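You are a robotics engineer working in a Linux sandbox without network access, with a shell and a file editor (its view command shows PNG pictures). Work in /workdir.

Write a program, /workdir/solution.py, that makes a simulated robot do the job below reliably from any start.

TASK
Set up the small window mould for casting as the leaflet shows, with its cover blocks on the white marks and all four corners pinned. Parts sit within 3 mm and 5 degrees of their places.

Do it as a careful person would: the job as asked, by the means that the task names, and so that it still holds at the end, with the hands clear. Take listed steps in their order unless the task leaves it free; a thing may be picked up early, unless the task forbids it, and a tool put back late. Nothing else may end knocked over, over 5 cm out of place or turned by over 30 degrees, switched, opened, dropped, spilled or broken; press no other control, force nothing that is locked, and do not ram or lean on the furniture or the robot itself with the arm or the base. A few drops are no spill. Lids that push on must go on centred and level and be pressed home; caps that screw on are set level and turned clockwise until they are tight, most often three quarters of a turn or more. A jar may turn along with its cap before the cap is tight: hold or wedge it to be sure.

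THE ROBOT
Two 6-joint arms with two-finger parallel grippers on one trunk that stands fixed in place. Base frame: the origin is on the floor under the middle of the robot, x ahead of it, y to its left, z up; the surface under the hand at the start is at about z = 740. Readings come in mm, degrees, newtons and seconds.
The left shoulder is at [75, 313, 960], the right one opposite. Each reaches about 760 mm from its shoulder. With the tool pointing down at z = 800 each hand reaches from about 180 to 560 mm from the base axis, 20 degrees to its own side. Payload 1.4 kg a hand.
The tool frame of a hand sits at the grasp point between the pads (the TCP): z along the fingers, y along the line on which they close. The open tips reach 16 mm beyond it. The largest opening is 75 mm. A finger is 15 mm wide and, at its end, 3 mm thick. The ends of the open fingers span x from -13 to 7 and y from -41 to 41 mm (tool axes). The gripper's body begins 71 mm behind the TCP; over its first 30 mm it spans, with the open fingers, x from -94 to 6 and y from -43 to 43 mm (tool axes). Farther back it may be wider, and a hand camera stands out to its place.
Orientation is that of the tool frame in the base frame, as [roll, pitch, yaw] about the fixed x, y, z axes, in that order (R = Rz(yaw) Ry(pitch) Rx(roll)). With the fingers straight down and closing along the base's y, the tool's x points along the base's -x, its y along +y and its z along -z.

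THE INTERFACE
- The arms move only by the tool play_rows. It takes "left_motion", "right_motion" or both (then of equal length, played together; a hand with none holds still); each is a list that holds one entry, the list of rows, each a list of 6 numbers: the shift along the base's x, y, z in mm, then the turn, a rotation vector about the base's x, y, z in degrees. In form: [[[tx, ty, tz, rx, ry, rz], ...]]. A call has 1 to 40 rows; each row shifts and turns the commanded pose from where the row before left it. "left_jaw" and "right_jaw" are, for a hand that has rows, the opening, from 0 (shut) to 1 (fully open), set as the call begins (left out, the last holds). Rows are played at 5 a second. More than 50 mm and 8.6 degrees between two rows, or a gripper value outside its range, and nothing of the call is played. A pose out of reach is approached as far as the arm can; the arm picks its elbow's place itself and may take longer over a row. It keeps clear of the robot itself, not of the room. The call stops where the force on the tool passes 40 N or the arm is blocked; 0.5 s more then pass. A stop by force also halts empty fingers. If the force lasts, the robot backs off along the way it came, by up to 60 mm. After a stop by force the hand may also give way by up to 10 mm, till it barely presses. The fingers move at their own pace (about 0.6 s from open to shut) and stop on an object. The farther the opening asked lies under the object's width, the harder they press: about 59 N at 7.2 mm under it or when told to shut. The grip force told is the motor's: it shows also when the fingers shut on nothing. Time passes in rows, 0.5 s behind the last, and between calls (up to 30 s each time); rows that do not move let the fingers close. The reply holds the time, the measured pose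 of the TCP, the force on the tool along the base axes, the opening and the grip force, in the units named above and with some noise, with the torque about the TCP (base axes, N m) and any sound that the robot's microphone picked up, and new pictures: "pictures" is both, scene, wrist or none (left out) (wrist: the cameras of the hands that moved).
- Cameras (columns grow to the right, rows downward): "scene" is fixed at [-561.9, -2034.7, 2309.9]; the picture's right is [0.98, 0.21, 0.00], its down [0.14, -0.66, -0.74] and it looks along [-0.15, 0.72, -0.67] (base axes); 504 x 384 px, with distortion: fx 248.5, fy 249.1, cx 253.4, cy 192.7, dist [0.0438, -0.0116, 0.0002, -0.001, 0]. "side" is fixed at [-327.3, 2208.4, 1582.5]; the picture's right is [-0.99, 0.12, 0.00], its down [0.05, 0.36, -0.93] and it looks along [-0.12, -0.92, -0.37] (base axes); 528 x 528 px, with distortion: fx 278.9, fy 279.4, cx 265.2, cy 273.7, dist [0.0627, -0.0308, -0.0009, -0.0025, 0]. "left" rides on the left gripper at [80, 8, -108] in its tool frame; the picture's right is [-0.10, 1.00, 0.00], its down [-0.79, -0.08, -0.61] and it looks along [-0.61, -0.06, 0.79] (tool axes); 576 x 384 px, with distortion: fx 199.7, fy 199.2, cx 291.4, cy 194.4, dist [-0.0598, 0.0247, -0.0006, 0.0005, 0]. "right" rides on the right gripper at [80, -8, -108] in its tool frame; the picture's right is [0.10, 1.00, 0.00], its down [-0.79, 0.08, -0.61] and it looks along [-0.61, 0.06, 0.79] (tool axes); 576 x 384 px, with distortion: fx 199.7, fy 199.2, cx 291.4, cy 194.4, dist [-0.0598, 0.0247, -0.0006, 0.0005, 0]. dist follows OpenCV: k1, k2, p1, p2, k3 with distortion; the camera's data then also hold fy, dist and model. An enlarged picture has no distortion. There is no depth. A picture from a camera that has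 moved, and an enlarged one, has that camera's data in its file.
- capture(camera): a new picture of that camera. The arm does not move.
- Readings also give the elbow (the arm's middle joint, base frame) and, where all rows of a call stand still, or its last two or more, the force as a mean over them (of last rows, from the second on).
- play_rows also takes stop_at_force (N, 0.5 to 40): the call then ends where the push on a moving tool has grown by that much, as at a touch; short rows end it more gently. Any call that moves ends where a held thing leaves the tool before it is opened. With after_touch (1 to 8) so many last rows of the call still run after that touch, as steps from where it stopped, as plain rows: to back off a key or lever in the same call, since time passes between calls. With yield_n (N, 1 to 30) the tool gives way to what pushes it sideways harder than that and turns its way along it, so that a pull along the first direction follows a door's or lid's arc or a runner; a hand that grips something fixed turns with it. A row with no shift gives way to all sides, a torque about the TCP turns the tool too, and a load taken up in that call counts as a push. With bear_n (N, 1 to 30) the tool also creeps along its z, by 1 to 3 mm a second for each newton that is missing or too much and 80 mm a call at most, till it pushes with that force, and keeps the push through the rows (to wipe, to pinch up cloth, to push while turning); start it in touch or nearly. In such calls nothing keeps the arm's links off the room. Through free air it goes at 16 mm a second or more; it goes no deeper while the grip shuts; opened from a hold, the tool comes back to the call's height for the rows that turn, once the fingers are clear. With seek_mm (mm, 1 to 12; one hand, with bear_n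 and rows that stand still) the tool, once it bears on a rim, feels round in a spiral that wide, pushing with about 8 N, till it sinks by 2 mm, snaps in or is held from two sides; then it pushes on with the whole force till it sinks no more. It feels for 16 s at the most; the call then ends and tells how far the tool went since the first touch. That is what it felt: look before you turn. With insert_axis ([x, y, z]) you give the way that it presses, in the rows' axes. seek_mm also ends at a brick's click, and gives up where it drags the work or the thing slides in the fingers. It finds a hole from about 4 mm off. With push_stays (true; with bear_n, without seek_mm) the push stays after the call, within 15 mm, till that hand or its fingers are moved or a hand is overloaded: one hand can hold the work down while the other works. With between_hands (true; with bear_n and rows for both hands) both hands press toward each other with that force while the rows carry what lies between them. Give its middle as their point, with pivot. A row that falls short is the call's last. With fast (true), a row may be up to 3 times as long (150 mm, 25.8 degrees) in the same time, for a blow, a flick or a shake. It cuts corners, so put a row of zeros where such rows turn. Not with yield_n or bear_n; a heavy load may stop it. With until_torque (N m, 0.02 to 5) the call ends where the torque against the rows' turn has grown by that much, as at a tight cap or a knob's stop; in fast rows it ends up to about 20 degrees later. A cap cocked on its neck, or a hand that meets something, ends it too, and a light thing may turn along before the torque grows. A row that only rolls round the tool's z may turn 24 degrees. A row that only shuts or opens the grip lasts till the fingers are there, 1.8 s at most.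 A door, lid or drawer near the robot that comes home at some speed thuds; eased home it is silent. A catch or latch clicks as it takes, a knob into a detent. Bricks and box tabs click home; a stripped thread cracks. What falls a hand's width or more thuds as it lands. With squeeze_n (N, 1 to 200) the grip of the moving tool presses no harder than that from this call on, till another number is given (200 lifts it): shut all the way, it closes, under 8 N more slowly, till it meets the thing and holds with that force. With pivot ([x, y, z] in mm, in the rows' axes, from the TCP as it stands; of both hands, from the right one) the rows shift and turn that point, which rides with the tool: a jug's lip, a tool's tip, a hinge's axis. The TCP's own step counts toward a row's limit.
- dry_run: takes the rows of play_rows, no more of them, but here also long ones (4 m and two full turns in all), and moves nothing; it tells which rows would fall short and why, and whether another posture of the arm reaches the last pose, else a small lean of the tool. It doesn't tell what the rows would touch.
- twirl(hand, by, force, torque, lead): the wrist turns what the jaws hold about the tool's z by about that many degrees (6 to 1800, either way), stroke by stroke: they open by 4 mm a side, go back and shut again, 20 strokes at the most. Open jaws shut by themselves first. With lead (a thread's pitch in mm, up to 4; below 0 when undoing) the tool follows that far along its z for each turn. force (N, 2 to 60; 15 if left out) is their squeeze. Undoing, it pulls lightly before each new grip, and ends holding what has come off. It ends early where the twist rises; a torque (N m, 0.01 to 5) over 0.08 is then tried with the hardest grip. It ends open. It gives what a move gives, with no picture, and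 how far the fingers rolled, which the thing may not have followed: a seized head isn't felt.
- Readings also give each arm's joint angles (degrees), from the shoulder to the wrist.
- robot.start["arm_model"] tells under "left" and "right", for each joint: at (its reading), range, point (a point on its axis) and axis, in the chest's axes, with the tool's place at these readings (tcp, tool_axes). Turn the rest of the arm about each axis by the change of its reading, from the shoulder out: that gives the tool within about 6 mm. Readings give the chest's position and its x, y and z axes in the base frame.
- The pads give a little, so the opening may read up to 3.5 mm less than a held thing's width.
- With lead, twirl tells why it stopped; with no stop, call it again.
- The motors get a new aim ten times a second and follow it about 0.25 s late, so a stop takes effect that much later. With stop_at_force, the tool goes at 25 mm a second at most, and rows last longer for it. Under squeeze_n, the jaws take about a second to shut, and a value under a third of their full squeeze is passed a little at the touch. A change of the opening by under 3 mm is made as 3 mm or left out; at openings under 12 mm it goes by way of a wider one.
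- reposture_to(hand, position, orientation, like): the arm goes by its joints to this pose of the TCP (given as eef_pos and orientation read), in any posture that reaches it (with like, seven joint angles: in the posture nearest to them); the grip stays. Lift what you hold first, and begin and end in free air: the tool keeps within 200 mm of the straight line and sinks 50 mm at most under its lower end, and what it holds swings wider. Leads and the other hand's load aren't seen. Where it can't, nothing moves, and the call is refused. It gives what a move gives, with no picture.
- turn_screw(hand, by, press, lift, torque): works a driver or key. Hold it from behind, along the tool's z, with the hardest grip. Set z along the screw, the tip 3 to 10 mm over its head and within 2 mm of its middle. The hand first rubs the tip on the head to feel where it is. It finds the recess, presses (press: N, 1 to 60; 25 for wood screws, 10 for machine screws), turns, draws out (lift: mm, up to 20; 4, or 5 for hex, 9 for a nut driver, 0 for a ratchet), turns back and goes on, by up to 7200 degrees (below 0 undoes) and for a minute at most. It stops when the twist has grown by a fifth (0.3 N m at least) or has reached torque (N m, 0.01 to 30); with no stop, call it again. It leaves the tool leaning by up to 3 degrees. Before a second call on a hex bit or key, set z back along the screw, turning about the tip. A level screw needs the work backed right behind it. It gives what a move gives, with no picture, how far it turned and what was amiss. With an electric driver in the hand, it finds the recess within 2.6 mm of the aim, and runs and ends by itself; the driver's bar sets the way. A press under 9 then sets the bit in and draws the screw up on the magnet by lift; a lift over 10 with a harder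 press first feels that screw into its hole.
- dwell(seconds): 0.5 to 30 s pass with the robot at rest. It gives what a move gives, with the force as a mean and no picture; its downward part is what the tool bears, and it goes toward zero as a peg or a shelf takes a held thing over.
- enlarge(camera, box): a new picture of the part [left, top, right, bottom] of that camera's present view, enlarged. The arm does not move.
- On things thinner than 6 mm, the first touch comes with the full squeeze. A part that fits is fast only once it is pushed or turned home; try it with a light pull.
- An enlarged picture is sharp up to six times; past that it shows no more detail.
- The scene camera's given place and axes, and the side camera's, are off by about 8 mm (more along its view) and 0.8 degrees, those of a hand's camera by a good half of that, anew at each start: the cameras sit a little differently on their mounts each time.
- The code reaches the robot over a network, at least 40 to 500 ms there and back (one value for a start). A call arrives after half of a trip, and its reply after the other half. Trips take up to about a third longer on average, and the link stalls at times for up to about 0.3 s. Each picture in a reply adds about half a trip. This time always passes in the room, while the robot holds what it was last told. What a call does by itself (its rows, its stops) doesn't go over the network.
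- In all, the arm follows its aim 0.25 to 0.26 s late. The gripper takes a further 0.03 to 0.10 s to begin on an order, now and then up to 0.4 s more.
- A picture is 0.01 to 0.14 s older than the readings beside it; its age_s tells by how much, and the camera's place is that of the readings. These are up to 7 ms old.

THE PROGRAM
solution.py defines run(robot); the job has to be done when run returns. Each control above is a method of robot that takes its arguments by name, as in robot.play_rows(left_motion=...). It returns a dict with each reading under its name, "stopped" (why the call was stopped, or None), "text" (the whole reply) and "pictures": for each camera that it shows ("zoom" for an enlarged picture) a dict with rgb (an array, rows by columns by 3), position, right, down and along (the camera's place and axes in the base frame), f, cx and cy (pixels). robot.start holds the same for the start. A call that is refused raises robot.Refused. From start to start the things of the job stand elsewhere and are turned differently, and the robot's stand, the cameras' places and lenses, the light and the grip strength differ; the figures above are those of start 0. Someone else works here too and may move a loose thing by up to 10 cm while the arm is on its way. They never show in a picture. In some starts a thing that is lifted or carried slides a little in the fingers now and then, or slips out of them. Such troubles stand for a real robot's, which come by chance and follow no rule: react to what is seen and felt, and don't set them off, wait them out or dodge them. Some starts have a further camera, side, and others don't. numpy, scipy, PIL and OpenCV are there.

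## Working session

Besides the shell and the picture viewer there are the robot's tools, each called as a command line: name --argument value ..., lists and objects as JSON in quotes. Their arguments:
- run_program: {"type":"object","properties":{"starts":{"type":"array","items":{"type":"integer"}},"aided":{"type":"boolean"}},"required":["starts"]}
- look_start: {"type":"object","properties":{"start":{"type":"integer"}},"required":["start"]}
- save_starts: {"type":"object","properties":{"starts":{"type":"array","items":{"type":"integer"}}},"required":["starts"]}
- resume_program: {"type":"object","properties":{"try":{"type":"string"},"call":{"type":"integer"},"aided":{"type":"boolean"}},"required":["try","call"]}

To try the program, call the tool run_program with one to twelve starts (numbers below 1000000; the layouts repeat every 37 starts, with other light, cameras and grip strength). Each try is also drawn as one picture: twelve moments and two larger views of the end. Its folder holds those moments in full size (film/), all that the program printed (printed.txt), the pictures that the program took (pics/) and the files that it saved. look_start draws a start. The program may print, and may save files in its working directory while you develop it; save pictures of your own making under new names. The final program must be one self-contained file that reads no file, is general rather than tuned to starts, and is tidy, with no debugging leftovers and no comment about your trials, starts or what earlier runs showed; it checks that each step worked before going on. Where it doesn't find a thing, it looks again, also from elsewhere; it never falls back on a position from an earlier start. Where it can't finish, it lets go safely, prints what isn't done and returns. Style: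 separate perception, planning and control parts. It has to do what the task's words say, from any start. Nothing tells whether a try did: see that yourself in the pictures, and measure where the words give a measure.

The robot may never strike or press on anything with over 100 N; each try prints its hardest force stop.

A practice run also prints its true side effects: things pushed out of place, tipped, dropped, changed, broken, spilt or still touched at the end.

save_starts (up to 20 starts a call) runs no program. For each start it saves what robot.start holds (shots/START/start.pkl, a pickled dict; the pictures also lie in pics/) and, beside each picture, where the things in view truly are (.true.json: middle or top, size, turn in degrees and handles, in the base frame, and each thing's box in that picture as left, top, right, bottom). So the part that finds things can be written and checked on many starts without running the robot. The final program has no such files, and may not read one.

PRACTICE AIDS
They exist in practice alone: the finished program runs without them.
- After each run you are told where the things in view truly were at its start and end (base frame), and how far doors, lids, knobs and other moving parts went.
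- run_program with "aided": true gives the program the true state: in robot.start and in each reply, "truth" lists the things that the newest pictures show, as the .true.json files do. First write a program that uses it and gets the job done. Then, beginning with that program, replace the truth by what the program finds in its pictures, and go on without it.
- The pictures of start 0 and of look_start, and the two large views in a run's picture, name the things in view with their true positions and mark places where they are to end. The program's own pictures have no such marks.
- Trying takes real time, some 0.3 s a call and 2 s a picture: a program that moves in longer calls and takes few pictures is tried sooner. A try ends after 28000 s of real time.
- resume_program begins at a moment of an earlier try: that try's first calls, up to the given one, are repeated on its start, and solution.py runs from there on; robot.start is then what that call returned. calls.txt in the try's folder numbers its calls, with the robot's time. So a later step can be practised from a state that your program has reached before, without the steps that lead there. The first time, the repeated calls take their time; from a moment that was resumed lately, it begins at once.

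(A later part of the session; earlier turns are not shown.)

```bash
cd /workdir; cat src/h_room.py src/i_plan.py src/j_control.py
```

```text
# ============================================================================ planning: free space and routes

def hand_balls(opening):
    """Spheres (x, y, z, radius) that fill the hand, in the tool's frame."""
    rows = ((14, 2, -6), (10.5, 2, -8), (6.5, 2.4, -10.5), (2, 2.8, -15), (-3, 3.2, -19), (-9, 4, -23), (-17, 5.3, -32),
            (-27, 8, -46), (-41, 11.5, -66), (-57, 14, -78))
    finger = [(x, r, z, r) for z, r, far in rows for x in np.linspace(far, 7.3 - r, 4 if z > 5 else 5)]
    finger += [(x, y, 16, 0) for x in (7, -8) for y in (0, 3)] + [(-84, y, -52, 10) for y in (5, 18)]
    finger = np.array(finger) + (0, opening / 2, 0, 0)
    body = [(x, y, -86, 19) for x in (-79, -56, -32, -9) for y in (-34, -11, 11, 34)]
    body += [(x, y, z, 9) for x in (-90, 2) for y in (-43, 43) for z in (-75, -97)]
    body += [(-44, 0, -125, 36), (-44, 0, -166, 45), (92, 0, -122, 21), (60, 0, -128, 18), (25, 0, -128, 18)]
    return np.vstack([finger, finger * (1, -1, 1, 1), body])


def held_balls(kind, grip):
    return np.c_[carry(grip, kind.outline), np.zeros(len(kind.outline))]


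def arm_boxes(model, q):
    """An arm's upper arm, forearm and hand as (pose, boxes)."""
    links = link_frames(q)
    return [(model.stand @ sided(model.side, links[1]), np.array([[(-45, -45, 0), (45, 45, 264)]])),
            (model.stand @ sided(model.side, links[2]), np.array([[(-100, -45, -45), (45, 45, 300)]])),
            (model.tool(q), np.array([[(-100, -60, -215), (112, 60, 20)]]))]


class Room:
    """Obstacles, as posed boxes over a level floor."""

    ROOMY = 25.0

    def __init__(self, posed_boxes, floor=TABLE):
        self.floor, self.boxes = floor, []
        for pose, boxes in posed_boxes:
            for low, high in boxes:
                corners = carry(pose, box(*np.c_[low, high].ravel()))
                self.boxes.append((inv(pose @ shift(*(low + high) / 2)), (high - low) / 2, corners.min(0), corners.max(0)))

    def gaps(self, poses, balls, cap=ROOMY):
        """For each pose, how far the spheres that ride on it stay from all obstacles, up to cap."""
        centres = (poses[:, :3, :3] @ balls[:, :3].T + poses[:, :3, 3:]).transpose(1, 0, 2).reshape(3, -1).astype(np.float32)
        radii = np.tile(balls[:, 3], len(poses)).astype(np.float32)
        gap = np.minimum(centres[2] - radii - self.floor, cap)
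        lows, highs = centres - (radii + cap), centres + (radii + cap)
        least, most = lows.min(1), highs.max(1)
        for back, half, low, high in self.boxes:
            if (least < high).all() and (most > low).all():
                near = np.flatnonzero((lows[2] < high[2]) & (highs[0] > low[0]) & (lows[0] < high[0])
                                      & (highs[1] > low[1]) & (lows[1] < high[1]))
                outside = np.abs(carry(back, centres[:, near].T)) - half
                distance = norm(np.maximum(outside, 0), axis=1) + np.minimum(outside.max(1, initial=-99), 0)
                gap[near] = np.minimum(gap[near], distance - radii[near])
        return gap.reshape(len(poses), -1).min(1)


def moved(poses, by):
    poses = np.array(poses)
    poses[..., :3, 3] += by
    return poses


def stride(poses, qs):
    """The size of the steps between neighbouring poses: mm, with turns counted in."""
    chord = norm(np.diff(poses[:, :3, :3], axis=0), axis=(1, 2)) / np.sqrt(8)
    return np.max([norm(np.diff(poses[:, :3, 3], axis=0), axis=1), 10 * np.degrees(np.arcsin(np.minimum(chord, 1))),
                   5 * np.abs(np.diff(qs, axis=0)).max(1)], axis=0)


def plan_route(hand, room, balls, goal, rng, least=4.0):
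    """Joint readings from where the hand is to the goal readings, with the gap at each, or None.

    A lazily checked roadmap of poses around both ends and between them. Narrow stretches cost more,
    and so do, as the search goes on, the legs that are still unchecked.
    """
    ends = np.array([hand.q, goal])
    A, B = hand.tools(ends)
    least = min(least, room.gaps(np.array([A, B]), balls).min() - 0.7)
    for spread in (1.0, 2.5):
        vias = [moved(T, heading * length) for T in (A, B) for length in (35, 75, 130)
                for heading in (Z, X, -T[:3, 2], unit(X + Z), unit(X + Y + Z), unit(X - Y + Z))]
        vias += [moved(T, rng.normal(size=3) * (25, 25, 10)) for T in (A, B) for _ in range(int(8 * (spread - 1)))]
        for share in rng.uniform(size=int(16 * spread ** 2)):
            via = moved(stepped(A, step(A, B) * share), rng.normal(size=3) * (45, 45, 0) * spread)
            vias.append(moved(via, (0, 0, max(rng.uniform(90, 130 + 70 * spread) - via[2, 3], 0))))
        nodes = hand.joints(np.array(vias))
        nodes = nodes[slack(nodes) > 2]
        nodes = np.vstack([ends, nodes[room.gaps(hand.tools(nodes), balls) > least] if len(nodes) else nodes])
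        places = hand.tools(nodes)[:, :3, 3]
        lengths = 15 + np.maximum(norm(places[:, None] - places, axis=2), 5 * np.abs(nodes[:, None] - nodes).max(2))
        costs, checked = np.full(lengths.shape, np.nan), {}
        for count in range(250):
            guess = np.where(np.isnan(costs), lengths * (1 + count / 8), costs)
            total, before = dijkstra(np.where(np.isfinite(guess), guess, 0), indices=1, return_predecessors=True)
            if not np.isfinite(total[0]):
                break
            chain = [0]
            while chain[-1] != 1:
                chain.append(before[chain[-1]])
            legs = list(zip(chain, chain[1:]))
            fresh = [leg for leg in legs if leg not in checked]
            if not fresh:
                return tuple(np.concatenate([checked[leg][k] for leg in legs]) for k in (0, 1))
            i, j = fresh[-(count % 2)]
            qs = np.linspace(nodes[i], nodes[j], int(lengths[i, j] / 7) + 2)
            gaps = room.gaps(hand.tools(qs), balls)
            checked[i, j], checked[j, i] = (qs, gaps), (qs[::-1], gaps[::-1])
            tight = np.mean((1 - gaps / Room.ROOMY) ** 2)
            costs[i, j] = costs[j, i] = lengths[i, j] * (1 + 12 * tight) if gaps.min() > least else np.inf
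    return None


# ============================================================================ planning: where to look from

DOWN = np.diag([-1.0, 1.0, -1.0])


def tool_turn(yaw, lean, roll=0.0):
    """Fingers down, leaning forward by `lean` and sideways by `roll`, heading `yaw`."""
    return rot('z', yaw) @ rot('y', -lean) @ rot('x', roll) @ DOWN


def viewpoints(hand, room, targets, distances, rng, count=600, least=20.0):
    """Random, reachable and free tool poses whose camera has one of the targets in front of the fingers."""
    shoulder, poses = carry(hand.model.stand, hand.model.shoulder[:3, 3]), []
    for target in targets[rng.integers(len(targets), size=count)]:
        heading = np.degrees(np.arctan2(*(target - shoulder)[1::-1]))
        R = tool_turn(heading + rng.uniform(-80, 80), rng.uniform(-35, 45), rng.normal() * 14)
        gaze = unit(np.array([rng.normal() * 0.25, rng.uniform(-0.6, -0.25), 1]))
        poses.append(frame(R, target - R @ carry(hand.model.seat, gaze * rng.uniform(*distances))))
    poses = np.array(poses)
    poses = poses[slack(hand.joints(poses)) > 7]
    return poses[room.gaps(poses, hand_balls(40), cap=least + 1) > least] if len(poses) else poses

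# ============================================================================ planning: grasps and moves

Move = collections.namedtuple('Move', 'risk hand thing grasp width start end entry goal')
Move.__doc__ = """A hand takes a thing from pose start to pose end; grasp is the tool's pose in the thing's frame."""

LEAD = 35.0         # the empty hand comes and goes this far along its fingers
HOVER = 12.0        # a held thing is measured this high above where it first meets the mould
JAW_PLAY = 9.0      # the least by which the open jaws are wider than the thing
MOVE_RISK = 3.0     # what any move counts, on the scale of the risks below
HAND_CORNERS = np.array([(x, y, z, 1.0) for x, wide, z in ((7, 8, 16), (-8, 8, 16), (-94, 43, -68), (108, 10, -112))
                         for y in (wide, -wide)])


@functools.cache
def usable_grasps(kind):
    """Poses, widths and costs of the grasps in which the hand clears the thing itself."""
    itself = Room([(np.eye(4), kind.boxes)], floor=-1e3)
    good = [grasp for grasp in kind.grasps if itself.gaps(grasp[0][None], hand_balls(grasp[1] + JAW_PLAY))[0] > 2]
    return tuple(np.array(column) for column in zip(*good))


def grasp_risks(hand, room, kind, pose, entry, chosen):
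    """For each grasp, the risk of using it on a thing that rests at this pose, and the best of the thing's symmetries.

    Without a room, this is a quick and hopeful estimate from the arm's reach and the table alone.
    """
    grasps, widths, _ = usable_grasps(kind)
    tools = pose @ kind.symmetries[:, None] @ grasps
    lowest = (tools[..., 2, :] @ HAND_CORNERS.T).min(-1)
    index = np.nonzero((tools[..., 2, 2] < -0.35) & (lowest > TABLE) & chosen)
    tools, widths, risks = tools[index], widths[index[1]], np.full(lowest.shape, np.inf)
    spare, tight = slack(backward(hand.side, inv(hand.model.stand) @ tools) - hand.model.x[6:12]) + 1, np.zeros(len(tools))
    for poses in (tools, tools @ shift(z=-LEAD), moved(tools, (entry + HOVER) * Z)) if room else ():
        for width in np.unique(widths):
            some = np.flatnonzero((spare > 1.5) & (tight < 0.65) & (widths == width))
            if len(some):
                qs = hand.model.joints(poses[some])
                sag = gravity_torques(qs, [(5, kind.kg, FLANGE[:3, 3])]) / hand.STIFFNESS
                spare[some] = np.minimum.reduce([spare[some], slack(qs), slack(qs - sag) + 1])
                tight[some] += np.exp(-np.maximum(room.gaps(poses[some], hand_balls(width + JAW_PLAY), cap=12), 0) / 1.8)
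    risk = 4 * tight + 3 * np.exp(-np.maximum(spare, 0) / 3) + 1 + tools[:, 2, 2]
    risks[index] = np.where((spare > 1.5) & (tight < 0.65), risk, np.inf)
    return risks.min(0), risks.argmin(0)


class Stand:
    """A pose in which a thing rests or could rest, with the risks of all grasps of both hands there."""

    def __init__(self, rooms, kind, pose, entry, goal=None, chosen=(True, True)):
        self.hands, self.pose, self.entry, self.goal = list(rooms), pose, entry, goal
        found = [grasp_risks(hand, rooms[hand], kind, pose, entry, some) for hand, some in zip(rooms, chosen)]
        self.risks, self.symmetry = (np.array(column) for column in zip(*found))

    def move_to(self, end, thing):
        """The least risky Move from here to another Stand."""
        kind = thing.kind
        grasps, widths, costs = usable_grasps(kind)
        risks = MOVE_RISK + self.risks + end.risks + costs
        h, g = np.unravel_index(np.argmin(risks), risks.shape)
        start, finish = (stand.pose @ kind.symmetries[stand.symmetry[h, g]] for stand in (self, end))
        return Move(risks[h, g], self.hands[h], thing, grasps[g], widths[g], start, finish, end.entry, end.goal)


def free_places(kind, room, is_bare, rng, count):
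    """Random poses in which a thing could be set down on the bench or on the mould's plate."""
    size = 40 * count
    places = np.c_[rng.uniform((-190, -520), (370, 520), (size, 2)), np.zeros(size)]
    yaws = np.where(rng.uniform(size=size) < 0.5, rng.uniform(0, 360, size), 90 * rng.integers(4, size=size))
    rest = shift(*-carry(kind.rests[0], kind.centre)[:2]) @ kind.rests[0]
    poses = np.array([flat(*place, yaw) @ rest for place, yaw in zip(places, yaws)])
    feet = (poses[:, :2, :3] @ kind.outline.T + poses[:, :2, 3:]).transpose(0, 2, 1)
    on_plate = (np.abs(feet) < (146, 181)).all((1, 2))
    poses[~on_plate, 2, 3] += TABLE
    free = room.gaps(moved(poses, 12 * Z), held_balls(kind, np.eye(4)), cap=13) > 11.5
    return poses[free & (on_plate | (is_bare(feet).mean(1) > 0.8))][:count]


def entry_of(thing):
    """How far a thing has to rise to come clear of what it rests in."""
    if is_standing_pin(thing):
        return PIN.entry
    in_mould = any(norm(thing.centre - carry(goal, thing.kind.centre)) < 20 for goal in thing.kind.goals)
    return thing.kind.entry if in_mould else 6.0


def plan_move(things, goals, rooms_for, is_bare, rng):
    """The next Move towards filling the goals with these things of one kind, or None.

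    The goal that is the hardest to fill comes first. Where no single grasp suits both ends, the
    thing is first set down at a place from which it can be taken anew, by either hand.
    """
    kind, moves = things[0].kind, [[] for _ in goals]
    rooms = {thing: rooms_for(thing) for thing in things}
    starts = {thing: Stand(rooms[thing], kind, thing.pose, entry_of(thing)) for thing in things}
    ends = {thing: [Stand(rooms[thing], kind, goal, kind.entry, goal) for goal in goals] for thing in things}
    moves = [min((starts[t].move_to(ends[t][i], t) for t in things), key=risk_of) for i in range(len(goals))]
    i = max(range(len(goals)), key=lambda i: moves[i].risk)
    best, least = moves[i], moves[i].risk
    if least < 2 * MOVE_RISK + 2:
        return best
    thing = min(things, key=lambda t: starts[t].risks.min() + ends[t][i].risks.min())
    start, end, room = starts[thing], ends[thing][i], next(iter(rooms[thing].values()))
    chosen, nowhere = np.isfinite(start.risks) | np.isfinite(end.risks), dict.fromkeys(rooms[thing])

    def by_way_of(spot, rooms):
        via = Stand(rooms, kind, *spot, chosen=chosen)
        first = start.move_to(via, thing)
        return first.risk + via.move_to(end, thing).risk + norm(via.pose[:2, 3]) / 400 + (via.entry == 0), first

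    spots = [(goal, kind.entry) for goal in goals if goal is not goals[i] and kind in (ROD, BAR)]
    spots += [(pose, 0.0) for pose in free_places(kind, room, is_bare, rng, 500)]
    hopes = [by_way_of(spot, nowhere)[0] for spot in spots]
    for n, k in enumerate(np.argsort(hopes)[:150]):
        if least <= hopes[k] + n / 8:
            break
        risk, first = by_way_of(spots[k], rooms[thing])
        if risk < least:
            best, least = first, risk
    return best if np.isfinite(least) else None


def risk_of(move):
    return move.risk


def drift(thing, point):
    """How far, sideways, a part in the mould has a point of it from where its goal would have it."""
    return (carry(thing.pose @ inv(thing.goal), point) - point) * (1, 1, 0)


def way_in(move, things):
    """The poses through which a held thing goes down into its place, from the one at which it is measured.

    Long walls lean on their dowels from inside, which leaves the most room between them. A short wall
    has a millimetre to spare, so it dips one end in first and feels along to the long wall with it.
    """
    kind, end = move.thing.kind, move.end
    walls = {k: [t for t in things if t.kind is k and t.goal is not None] for k in (LONG_WALL, SHORT_WALL)}
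    top = shift(z=move.entry + HOVER)
    if move.goal is None:
        return np.array([top @ end, end])
    if kind is LONG_WALL:
        return np.array([top @ end, shift(z=6) @ end, end @ shift(y=1.2)])
    if kind is SHORT_WALL:
        end = shift(*np.mean([drift(wall, end[:3, 3]) for wall in walls[LONG_WALL]], axis=0)) @ end
        dips = [(-3, 65, 3), (-3, 50, 3), (1.5, 50, 3), (2.5, 50, 3), (2, 44, 0.5), (0, 38, 0), (0, 0, 0)]
        return np.array([end @ frame(rot('y', tilt), (x, 0, z)) for x, z, tilt in dips])
    if kind is PIN:
        wall = min(walls[SHORT_WALL], key=lambda wall: norm(wall.centre - end[:3, 3]))
        end = shift(*drift(wall, end[:3, 3])) @ end
    return np.array([top @ end, end])

# ============================================================================ control: one hand

class Trouble(Exception):
    """A step did not go as planned."""


class Hand:
    """Moves one arm and takes its pictures. Poses are true ones in the world; q are joint readings.

    The joints stick, so slow moves carry a dither that is just strong enough to free them.
    """

    DITHER, DITHER_PER_TORQUE = np.array([0.55, 0.35, -0.62, 0.46, 0.5, 0.38]), np.array([0, 0.095, 0, 0, 0, 0])
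    STIFFNESS = np.array([1.4, 1.4, 1.4, 0.17, 0.17, 0.17])
    FULL_OPENING = 75.0

    def __init__(self, robot, side):
        self.robot, self.side = robot, side
        self.held, self.grip, self.nudge, self.wood = None, None, np.eye(4), []
        self._read(robot.start)
        self.model = ArmModel(side, inv(self.reading) @ camera_pose(robot.start['pictures'][side]))
        self.aim, self.bias, self.adrift = self.reading, np.zeros(6), True

    def _read(self, reply):
        turn = Rotation.from_euler('xyz', reply[self.side + '_orientation'], degrees=True)
        self.reading = frame(turn.as_matrix(), reply[self.side + '_eef_pos'])
        self.q, self.opening = backward(self.side, self.reading), reply[self.side + '_opening']
        self.posture = [float(angle) for angle in reply[self.side + '_joint angles']]
        self._place_held()
        return reply

    def _place_held(self):
        if self.held:
            self.held.pose = self.tool @ self.grip

    def load(self, q):
        """The joint torques from the weight in the fingers."""
        if self.held is None:
            return np.zeros(q.shape)
        place = FLANGE @ sided(self.side, self.grip @ shift(*self.held.kind.centre))
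        return gravity_torques(q, [(5, self.held.kind.kg, place[:3, 3])])

    def tools(self, q, borne=1.0):
        """Tool poses for joint readings; nudge is what the last picture added to the arm's model."""
        return self.nudge @ self.model.tool(q, borne * self.load(q))

    @property
    def tool(self):
        return self.tools(self.q)

    def believe(self, camera):
        """Takes the camera to be at this pose, for as long as the hand stays near."""
        self.nudge = camera @ inv(self.tool @ self.model.seat) @ self.nudge
        self._place_held()

    def joints(self, poses, borne=1.0):
        poses = inv(self.nudge) @ poses
        qs = self.model.joints(poses)
        return qs if self.held is None else self.model.joints(poses, np.reshape(borne, np.shape(borne) + (1,)) * self.load(qs))

    def _play(self, aims):
        for first in range(0, len(aims), 40):
            rows = []
            for pose in forward(self.side, aims[first:first + 40]):
                rows.append(step(self.aim, pose).round(1))
                self.aim = stepped(self.aim, rows[-1])
            reply = self._read(self.robot.play_rows(**{self.side + '_motion': [np.array(rows).tolist()]}))
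            if reply['stopped']:
                self.aim, self.adrift = self.reading, True
                raise Trouble(f"the {self.side} arm stopped: {reply['stopped']}")

    def _aims(self, qs, borne=1.0):
        return qs + self.bias - np.reshape(borne, np.shape(borne) + (1,)) * self.load(qs) / self.STIFFNESS

    def _dithered(self, aims, strength, rest):
        """The aims, with `rest` more rows at the last, shaken by a dither that dies away at the end."""
        aims = np.vstack([aims, np.tile(aims[-1], (rest, 1))])
        strength = np.r_[strength * np.ones(len(aims) - rest), np.linspace(1.2, 0.8, rest - 2), 0.45, 0]
        torques = np.abs(gravity_torques(aims, LINK_MASSES) + self.load(aims))
        beat = (-1.0) ** np.arange(len(aims)) * strength
        return aims + beat[:, None] * (self.DITHER + self.DITHER_PER_TORQUE * torques)

    def resync(self):
        """Gives the arm, in free air, an absolute pose to hold, so that later rows add up from a known place."""
        aim = forward(self.side, self._aims(self.q))
        place, turn = aim[:3, 3].round(1), Rotation.from_matrix(aim[:3, :3]).as_euler('xyz', degrees=True).round(1)
        self._read(self.robot.reposture_to(hand=self.side, position=place.tolist(), orientation=turn.tolist(), like=self.posture))
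        self.aim, self.adrift = frame(Rotation.from_euler('xyz', turn, degrees=True).as_matrix(), place), False

    def travel(self, qs, gaps, rest=3):
        """Follows a route, the slower the less room there is."""
        aims = np.vstack([backward(self.side, self.aim), self._aims(qs[1:])])
        sizes = stride(forward(self.side, aims), aims) + 1e-3
        pace = np.interp(np.minimum(gaps[1:], gaps[:-1]), (8, 15, Room.ROOMY), (4, 8, 32))
        way = np.cumsum(sizes) - sizes / 2
        pace = np.minimum(pace, 7 + 0.4 * np.minimum(way, sizes.sum() - way))
        pace = (pace + 0.4 * np.abs(way[:, None] - way)).min(1)
        clock = np.r_[0, np.cumsum(sizes / pace)]
        ticks = np.linspace(0, clock[-1], int(clock[-1]) + 2)[1:]
        rows = np.stack([np.interp(ticks, clock, column) for column in aims.T], 1)
        self._play(self._dithered(rows, np.interp(np.interp(ticks, clock[1:], pace), (8, 12), (1.1, 0)), rest))

    def glide(self, poses, borne=1.0, rest=8):
        """A slow move with one row for each pose; borne is the share of the held weight that hangs in the fingers."""
        qs = self.joints(poses, borne)
        if slack(qs).min() < 0.5:
            raise Trouble(f'a pose is out of the {self.side} arm\'s reach')
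        self._play(self._dithered(self._aims(qs, borne), 1.2, rest))

    def settle(self, pose, tolerance=0.9, tries=5):
        """Comes to rest at a pose close by, in free air. Returns what is left of the way there."""
        for attempt in range(tries):
            self.glide(pose[None], rest=13)
            self.bias = self.bias + (self.joints(pose) - self.q) * (0.8 if attempt == 0 else 0.5)
            miss = step(self.tool, pose)
            if norm(miss[:3] * (1, 1, 0.6)) < tolerance and norm(miss[3:]) < tolerance / 2:
                break
        return miss

    def _stand_still(self, **options):
        return self._read(self.robot.play_rows(**{self.side + '_motion': [[[0.0] * 6] * 2]}, **options))

    def set_jaw(self, width, squeeze=200):
        self._stand_still(squeeze_n=squeeze, **{self.side + '_jaw': min(width / self.FULL_OPENING, 1.0)})

    def holds(self, width):
        """Whether the shut fingers stand as they would on something of this width."""
        return max(width - 3.8, 1.5) < self.opening < width + 1.5

    def shoot(self, focus=()):
        """A Shot from here, with an enlarged picture of each group of points in focus."""
        pictures = [self._stand_still(pictures='wrist')['pictures'][self.side]]
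        camera, view = self.tool @ self.model.seat, View(pictures[0])
        size = np.array([view.width, view.height])
        for points in focus:
            local = carry(inv(camera), points)
            pixels = view.project(local[view.shows(local)])
            if len(pixels):
                half = size / 2 * max(((np.ptp(pixels, axis=0) + 30) / size).max(), 0.22)
                middle = np.clip((pixels.min(0) + pixels.max(0)) / 2, half, size - half)
                if half[0] < 0.36 * size[0]:
                    corners = np.r_[middle - half, middle + half].round().astype(int).tolist()
                    pictures.append(self.robot.enlarge(camera=self.side, box=corners)['pictures']['zoom'])
        return Shot(pictures, camera, self.model.camera_spread(self.q), self.model.seat, self.opening)
```

```bash
cd /workdir; cat src/k_scout.py src/l_job.py
```

```text
# ============================================================================ the job: getting about and looking

class Scout:
    """Keeps the picture of the room, moves the hands through it and looks around."""

    ABOVE_ALL = 75.0

    def __init__(self, robot):
        self.hands = [Hand(robot, side) for side in SIDES]
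        self.rng = np.random.default_rng(0)
        self.trunk, self.mould, self.is_bare = Thing(TRUNK, np.eye(4)), None, None
        self.things, self.floor = [self.trunk], self.ABOVE_ALL
        self.set_world(flat(400, 50, 745))

    def set_world(self, origin):
        for hand in self.hands:
            hand.model.robot_place = inv(origin) @ hand.model.robot_place
        self.trunk.pose = inv(origin) @ self.trunk.pose

    @property
    def screens(self):
        return [(TRUNK.shape, self.trunk.pose, 8)]

    def other(self, hand):
        return self.hands[hand is self.hands[0]]

    def room(self, hand, skip=None, parked=False):
        """What the hand has to keep clear of, with the other arm where it is or parked."""
        other = self.other(hand)
        boxes = [(t.pose, t.kind.boxes) for t in self.things if t not in (hand.held, skip)]
        return Room(boxes + arm_boxes(other.model, PARKED if parked else other.q), self.floor)

    def go(self, hand, goal, rest=3):
        """Takes the hand, with what it holds, to the goal's joint readings."""
        hand.nudge = np.eye(4)
        if np.abs(goal - hand.q).max() > 0.3:
            balls = hand_balls(hand.opening)
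            if hand.held:
                balls = np.vstack([balls, held_balls(hand.held.kind, hand.grip)])
            route = plan_route(hand, self.room(hand), balls, goal, self.rng)
            if route is None:
                raise Trouble(f'the {hand.side} hand finds no free way')
            hand.travel(*route, rest=rest)

    def park(self, hand):
        if np.abs(hand.q - PARKED).max() > 6:
            self.go(hand, PARKED)

    def take_turn(self, hand):
        """Makes way for this hand."""
        self.park(self.other(hand))
        hand.nudge = np.eye(4)

    def look(self, hand, focus=()):
        """A Shot; if it shows the mould, the camera's place is measured on it and the arm's model learns."""
        shot, other = hand.shoot(focus), self.other(hand)
        shot.add_hand(inv(shot.camera) @ other.tool, other.opening)
        shot.fixed = fix_camera(shot, self.things)
        if shot.fixed:
            hand.model.learn(hand.q, hand.load(hand.q), shot.camera, shot.cov)
            hand.believe(shot.camera)
        return shot

    def start_up(self):
        """Finds the mould, calibrates both arms on it and takes stock of the bench."""
        for hand in self.hands:
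            hand.resync()
            hand.set_jaw(4)
        shots = {}
        for hand in self.hands:
            self.take_turn(hand)
            self.meet_mould(hand)
            shots[hand] = list(self.calibrate(hand))[2:]
        (read_a, true_a), (read_b, true_b) = (hand.model.anchor() for hand in self.hands)
        turn = rot('z', np.degrees(np.arctan2(*(true_b - true_a)[1::-1]) - np.arctan2(*(read_b - read_a)[1::-1])))
        self.trunk.pose = frame(turn, (true_a + true_b - turn @ (read_a + read_b)) / 2)
        chart = self.survey(shots)
        for kind in (LONG_WALL, SHORT_WALL, FRAME, PIN_BLOCK, BAR, ROD, RACK, PIN, BLOCK):
            self.take_stock(chart, kind, kind.stored if kind in (ROD, BAR) else kind.rests + kind.stored)
        self.floor, self.is_bare = TABLE, chart.bareness()

    def meet_mould(self, hand):
        """Finds the mould with a camera whose place is still known only roughly."""
        middle = np.array([(x, y, 0.0) for x in (-60, 0, 60) for y in (-80, 0, 80)])
        room = self.room(hand)
        for attempt in range(8):
            poses = viewpoints(hand, room, middle * (1 + attempt / 3), (330, 420), self.rng, 60 + 500 // (1 + attempt) ** 2, 60)
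            worth = view_worth(poses @ hand.model.seat, middle * 1.8, self.screens).sum(1)
            self.go(hand, hand.joints(poses[np.argmax(worth + 3 * -poses[:, 2, 2])]))
            shot = hand.shoot()
            pose = find_mould(shot)
            if pose is not None:
                if self.mould is None:
                    self.set_world(flat(*pose[:2, 3], 0, yaw_of(pose)))
                    self.mould = Thing(MOULD, np.eye(4))
                    self.things += [self.mould, Thing(BENCH_BACK, np.eye(4))]
                return hand.model.learn(hand.q, 0.0, inv(pose) @ shot.camera, np.diag([0.5, 0.5, 0.5, 0.15, 0.15, 0.15]) ** 2)
        raise Trouble('the mould is nowhere to be seen')

    def calibrate(self, hand, views=9):
        """Looks at the mould from the postures about which the arm's model is the least sure."""
        for _ in range(2 * views):
            done = len(hand.model.sightings)
            if done >= views:
                return
            poses = viewpoints(hand, self.room(hand), MOULD_FEATURES, (200, 380), self.rng, 500, 50 if done < 4 else 25)
            poses = poses[np.argsort(-view_worth(poses @ hand.model.seat, MOULD_FEATURES, self.screens).sum(1).clip(0, 4.5), kind='stable')[:25]]
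            qs = hand.joints(poses)
            unsure = np.array([np.sqrt(np.diag(hand.model.camera_spread(q)) @ (1, 1, 1, 9, 9, 9)) for q in qs])
            self.go(hand, qs[np.argmin(np.abs(unsure - 14))])
            shot = self.look(hand)
            if shot.fixed:
                yield shot
        if len(hand.model.sightings) < 5:
            raise Trouble(f'the {hand.side} camera does not make out the mould')

    def best_view(self, hand, cells, wanted, distances=(260, 400)):
        """(worth, pose) of the viewpoint that shows the most of the wanted cells."""
        targets = cells[self.rng.choice(len(cells), 200, p=wanted / wanted.sum())]
        poses = viewpoints(hand, self.room(hand), targets, distances, self.rng, 400)
        if not len(poses):
            return 0.0, None
        worth = view_worth(poses @ hand.model.seat, cells, self.screens) @ wanted
        worth = worth / (1 + np.abs(hand.joints(poses) - hand.q).max(1) / 400)
        return worth.max(), poses[np.argmax(worth)]

    def sweep(self, hand, cells, wanted, views, enough=3.0):
        """Shots that cover the wanted cells of the table; what they show is struck off."""
        self.take_turn(hand)
        for _ in range(views):
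            worth, pose = self.best_view(hand, cells, wanted)
            if worth < enough:
                return
            self.go(hand, hand.joints(pose))
            shot = self.look(hand)
            wanted *= 1 - 0.8 * view_worth(shot.camera[None], cells, self.screens)[0] * shot.shows(cells, self.things)
            yield shot

    def paint(self, hand, shots):
        """Tells the shots what the bench's wood looks like to this hand's camera."""
        hand.wood += [tones for tones in (wood_tones(shot, self.things) for shot in shots) if tones is not None]
        for shot in shots:
            shot.wood = np.median(hand.wood, axis=0)
        return shots

    def survey(self, earlier):
        """A Chart of the whole bench, from new shots and each hand's earlier ones."""
        shots = []
        for hand, side in zip(self.hands[::-1], (-1, 1)):
            wanted = (side * BENCH[:, 1] > -40) * OFF_MOULD * 1.0
            shots += self.paint(hand, earlier.get(hand, []) + list(self.sweep(hand, BENCH, wanted, 8)))
        return Chart(shots, self.trunk)

    def all_of(self, kind):
        return [thing for thing in self.things if thing.kind is kind]

    def take_stock(self, chart, kind, rests):
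        """Adds the missing things of a kind that the chart shows. Tells whether all are known now."""
        missing = max(len(kind.goals), 1) - len(self.all_of(kind))
        found = find_things(chart, kind, self.things, missing, rests) if missing else []
        self.things += found
        return len(found) == missing

    def search(self, kind, place=None):
        """Looks for the missing things of a kind: around the place where one was last, then all over."""
        if place is not None:
            near = norm(BENCH[:, :2] - place[:2], axis=1) < 110 + kind.radius
            hands = sorted(self.hands, key=lambda hand: norm(place - hand.model.anchor()[1]))
            for hand in hands:
                shots = self.paint(hand, list(self.sweep(hand, BENCH[near], np.ones(near.sum()), 4, enough=1.0)))
                chart = Chart(shots, self.trunk, place[:2] - 150 - kind.radius, place[:2] + 150 + kind.radius)
                if shots and self.take_stock(chart, kind, kind.rests + kind.stored):
                    return True
        return self.take_stock(self.survey({}), kind, kind.rests + kind.stored)

    def look_at(self, hand, thing, distances=(230, 350), least=20.0):
        """A Shot with close-ups of the thing's features, from where the hand sees them best; None if it can't."""
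        other, room = self.other(hand), self.room(hand)
        poses = viewpoints(hand, room, thing.centre[None], distances, self.rng, 1200, least)
        if other.held:
            side = np.sign(hand.model.anchor()[1][1] - other.model.anchor()[1][1])
            nearest = (side * carry(other.tool, [(0, 0, 0), (-44, 0, -166)])[:, 1]).max()
            poses = poses[side * poses[:, 1, 3] > nearest + 130]
        if not len(poses):
            return None
        poses = poses[:150]
        cameras, groups = poses @ hand.model.seat, [group[::len(group) // 4 + 1] for group in thing.features]
        screens = self.screens + [(shape, other.tool, 8) for shape in (PALM, *FINGERS.values())]
        shown = np.array([view_worth(cameras, group, screens + [(MOULD.shape, np.eye(4), -0.5)]).mean(1) for group in groups])
        worth = shown.min(0) + shown.mean(0) + 0.5 * view_worth(cameras, MOULD_FEATURES, screens).mean(1)
        self.go(hand, hand.joints(poses[np.argmax(worth / (1 + np.abs(hand.joints(poses) - hand.q).max(1) / 600))]))
        return self.look(hand, thing.features)

# ============================================================================ the job: moving the parts

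class Missing(Trouble):
    """A thing is not where it was thought to be."""

    def __init__(self, thing):
        super().__init__(f'a {thing.kind.name} is not where it was')
        self.thing = thing


class Job(Scout):
    """Builds up the mould part by part, and checks each by sight."""

    RESTING = (3, 3, 0.3, 0.3, 0.3, 2)
    LEAST_SUPPORT = 0.45

    def sight(self, shot, thing, cov, starts=None):
        """Measures the thing in a shot, as far as that shows it. Returns its covariance."""
        if shot is None or shot.shows(carry(thing.pose, thing.kind.outline), self.things, thing).mean() < 0.06:
            return cov
        before = thing.pose
        fit, cov = measure(shot, thing, self.things, cov, starts)
        if fit.support < self.LEAST_SUPPORT:
            thing.pose = before
            raise Missing(thing)
        return cov

    def inspect(self, hand, thing):
        """Looks closely at both ends of a long thing, to learn where it lies along its length and which way round."""
        self.sight(self.look_at(hand, thing), thing, spread_of(self.RESTING), rival_poses(thing, (0, -10, 10, -20, 20)))

    def pick(self, move):
        hand, thing, kind = move.hand, move.thing, move.thing.kind
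        thing.pose, thing.goal = move.start, None
        near = np.array([thing.pose @ move.grasp @ shift(z=-lead) for lead in (0, LEAD / 2, LEAD)])
        room = self.room(hand, thing)
        least = min(room.gaps(near, hand_balls(move.width + JAW_PLAY)).min(), 5) - 0.5
        hand.set_jaw(move.width + max(play for play in (JAW_PLAY, 13, 18) if room.gaps(near, hand_balls(move.width + play)).min() > least))
        self.go(hand, hand.joints(near[-1]))
        hand.settle(near[-1], tries=1)
        shot = self.look(hand, thing.features if kind.small else ())
        self.sight(shot, thing, spread_of(self.RESTING) + spread_of((0, 0, 0, 0, 0, 8 * kind.small)))
        hand.believe(shot.camera)
        tool = thing.pose @ move.grasp
        hand.settle(tool @ shift(z=-0.7 * LEAD), tolerance=1.5, tries=2)
        hand.glide(way(tool @ shift(z=-0.7 * LEAD), tool))
        hand.set_jaw(0, kind.squeeze)
        if not hand.holds(move.width):
            raise Trouble(f'the fingers closed to {hand.opening:.1f} mm on a {kind.name} of {move.width:.0f} mm')
        rise = entry_of(thing) + HOVER
        hand.held, hand.grip = thing, inv(move.grasp)
        lift = np.array([tool] * 3 + list(way(tool, shift(z=rise) @ tool)))
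        hand.glide(lift, np.minimum(np.arange(1, len(lift) + 1) / 4, 1), rest=4)

    def size_up(self, hand, move):
        """Measures where the held thing is over the mould, with the other camera too if its own is not enough."""
        thing, other = hand.held, self.other(hand)
        shot = self.look(hand, thing.features if thing.kind.small else ())
        A, camera_cov, shot.cov = adjoint(shift(*-thing.centre) @ shot.camera), shot.cov, np.zeros((6, 6))
        cov = self.sight(shot, thing, spread_of((4, 1, 3, 1.5, 4, 1.5), hand.tool[:3, :3])) + A @ camera_cov @ A.T
        if move.goal is not None and doubt(cov) > 0.9:
            self.sight(self.look_at(other, thing, (300, 430), 70), thing, cov, rival_poses(thing, (0, -8, 8), turned=False))
            self.park(other)
        hand.grip = inv(hand.tool) @ thing.pose

    def put(self, move):
        hand, thing, kind = move.hand, move.thing, move.thing.kind
        poses = way_in(move, self.things)
        self.go(hand, hand.joints(poses[0] @ inv(hand.grip)))
        for attempt in range(4):
            hand.settle(poses[0] @ inv(hand.grip), tolerance=1.5, tries=2)
            self.size_up(hand, move)
            tools = poses @ inv(hand.grip)
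            hand.settle(tools[0], tries=3)
            if self.lower(hand, tools, kind.press if move.entry else min(kind.press, 1)):
                break
            hand.glide(way(hand.tool, tools[0]), rest=4)
        else:
            raise Trouble(f'a {kind.name} does not go into its place')
        thing.pose = poses[-1]
        self.let_go(hand, move.width)

    def lower(self, hand, tools, press):
        """Takes the held thing down through the tool poses. Tells whether it got there."""
        if not press:
            hand.glide(way(*tools[:-1], shift(z=1) @ tools[-1]), rest=3)
            return hand.settle(shift(z=1) @ tools[-1], tries=4)[2] > -2.5
        hand.glide(way(*tools, pace=2), rest=6)
        pushed = -press / (9.81 * hand.held.kind.kg)
        hand.glide(np.array([tools[-1]] * 6), np.linspace(1, pushed, 6))
        seated = hand.tools(hand.q, pushed)[2, 3] < tools[-1][2, 3] + 2.5
        hand.glide(np.array([tools[-1]] * 4), np.linspace(pushed, 0 if seated else 1, 4), rest=3)
        return seated

    def let_go(self, hand, width):
        hand.held = None
        hand.set_jaw(width + JAW_PLAY)
        tool = hand.tool
        hand.glide(way(tool, tool @ shift(z=-LEAD), pace=3.5), rest=4)

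    def check(self, hand, thing):
        """Measures a thing that has just been put down."""
        cov = spread_of((2.5, 2.5, 1.5, 1.5, 1.5, 5) if thing.kind.small else (2.5, 2.5, 1.5, 0.7, 0.7, 0.7))
        if thing.kind.small:
            cov = self.sight(self.look(hand, thing.features), thing, cov)
        for _ in range(2):
            if doubt(cov) > 0.9:
                cov = self.sight(self.look_at(hand, thing), thing, cov)

    def plan(self, kind):
        goals = [goal for goal in kind.goals if not any(thing.goal is goal for thing in self.things)]
        loose = [thing for thing in self.all_of(kind) if thing.goal is None]
        move = plan_move(loose, goals, lambda thing: {hand: self.room(hand, thing, parked=True) for hand in self.hands},
                         self.is_bare, self.rng)
        if move is None:
            raise Trouble(f'no {kind.name} is within reach')
        return move

    def make_move(self, kind):
        move = self.plan(kind)
        hand, thing = move.hand, move.thing
        self.take_turn(hand)
        if not kind.small:
            self.inspect(hand, thing)
            move = self.plan(kind)
            hand, thing = move.hand, move.thing
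            self.take_turn(hand)
        self.pick(move)
        self.put(move)
        self.check(hand, thing)
        distance, angle = thing.misfit(move.end)
        if distance < 2.0 and angle < 3:
            thing.goal = move.goal

    def install(self, kind):
        for _ in range(4 * len(kind.goals) + 4):
            if sum(thing.goal is not None for thing in self.all_of(kind)) == len(kind.goals):
                return
            try:
                if len(self.all_of(kind)) < len(kind.goals):
                    self.search(kind)
                self.make_move(kind)
            except Missing as missing:
                print(missing)
                if any(hand.held for hand in self.hands):
                    raise
                self.things.remove(missing.thing)
                self.search(kind, missing.thing.centre)
        raise Trouble(f'the {kind.name}s would not go into their places')


def finish(job):
    for kind in STEPS:
        job.install(kind)
    for hand in job.hands:
        job.park(hand)


def run(robot):
    job = Job(robot)
    job.start_up()
    finish(job)
```

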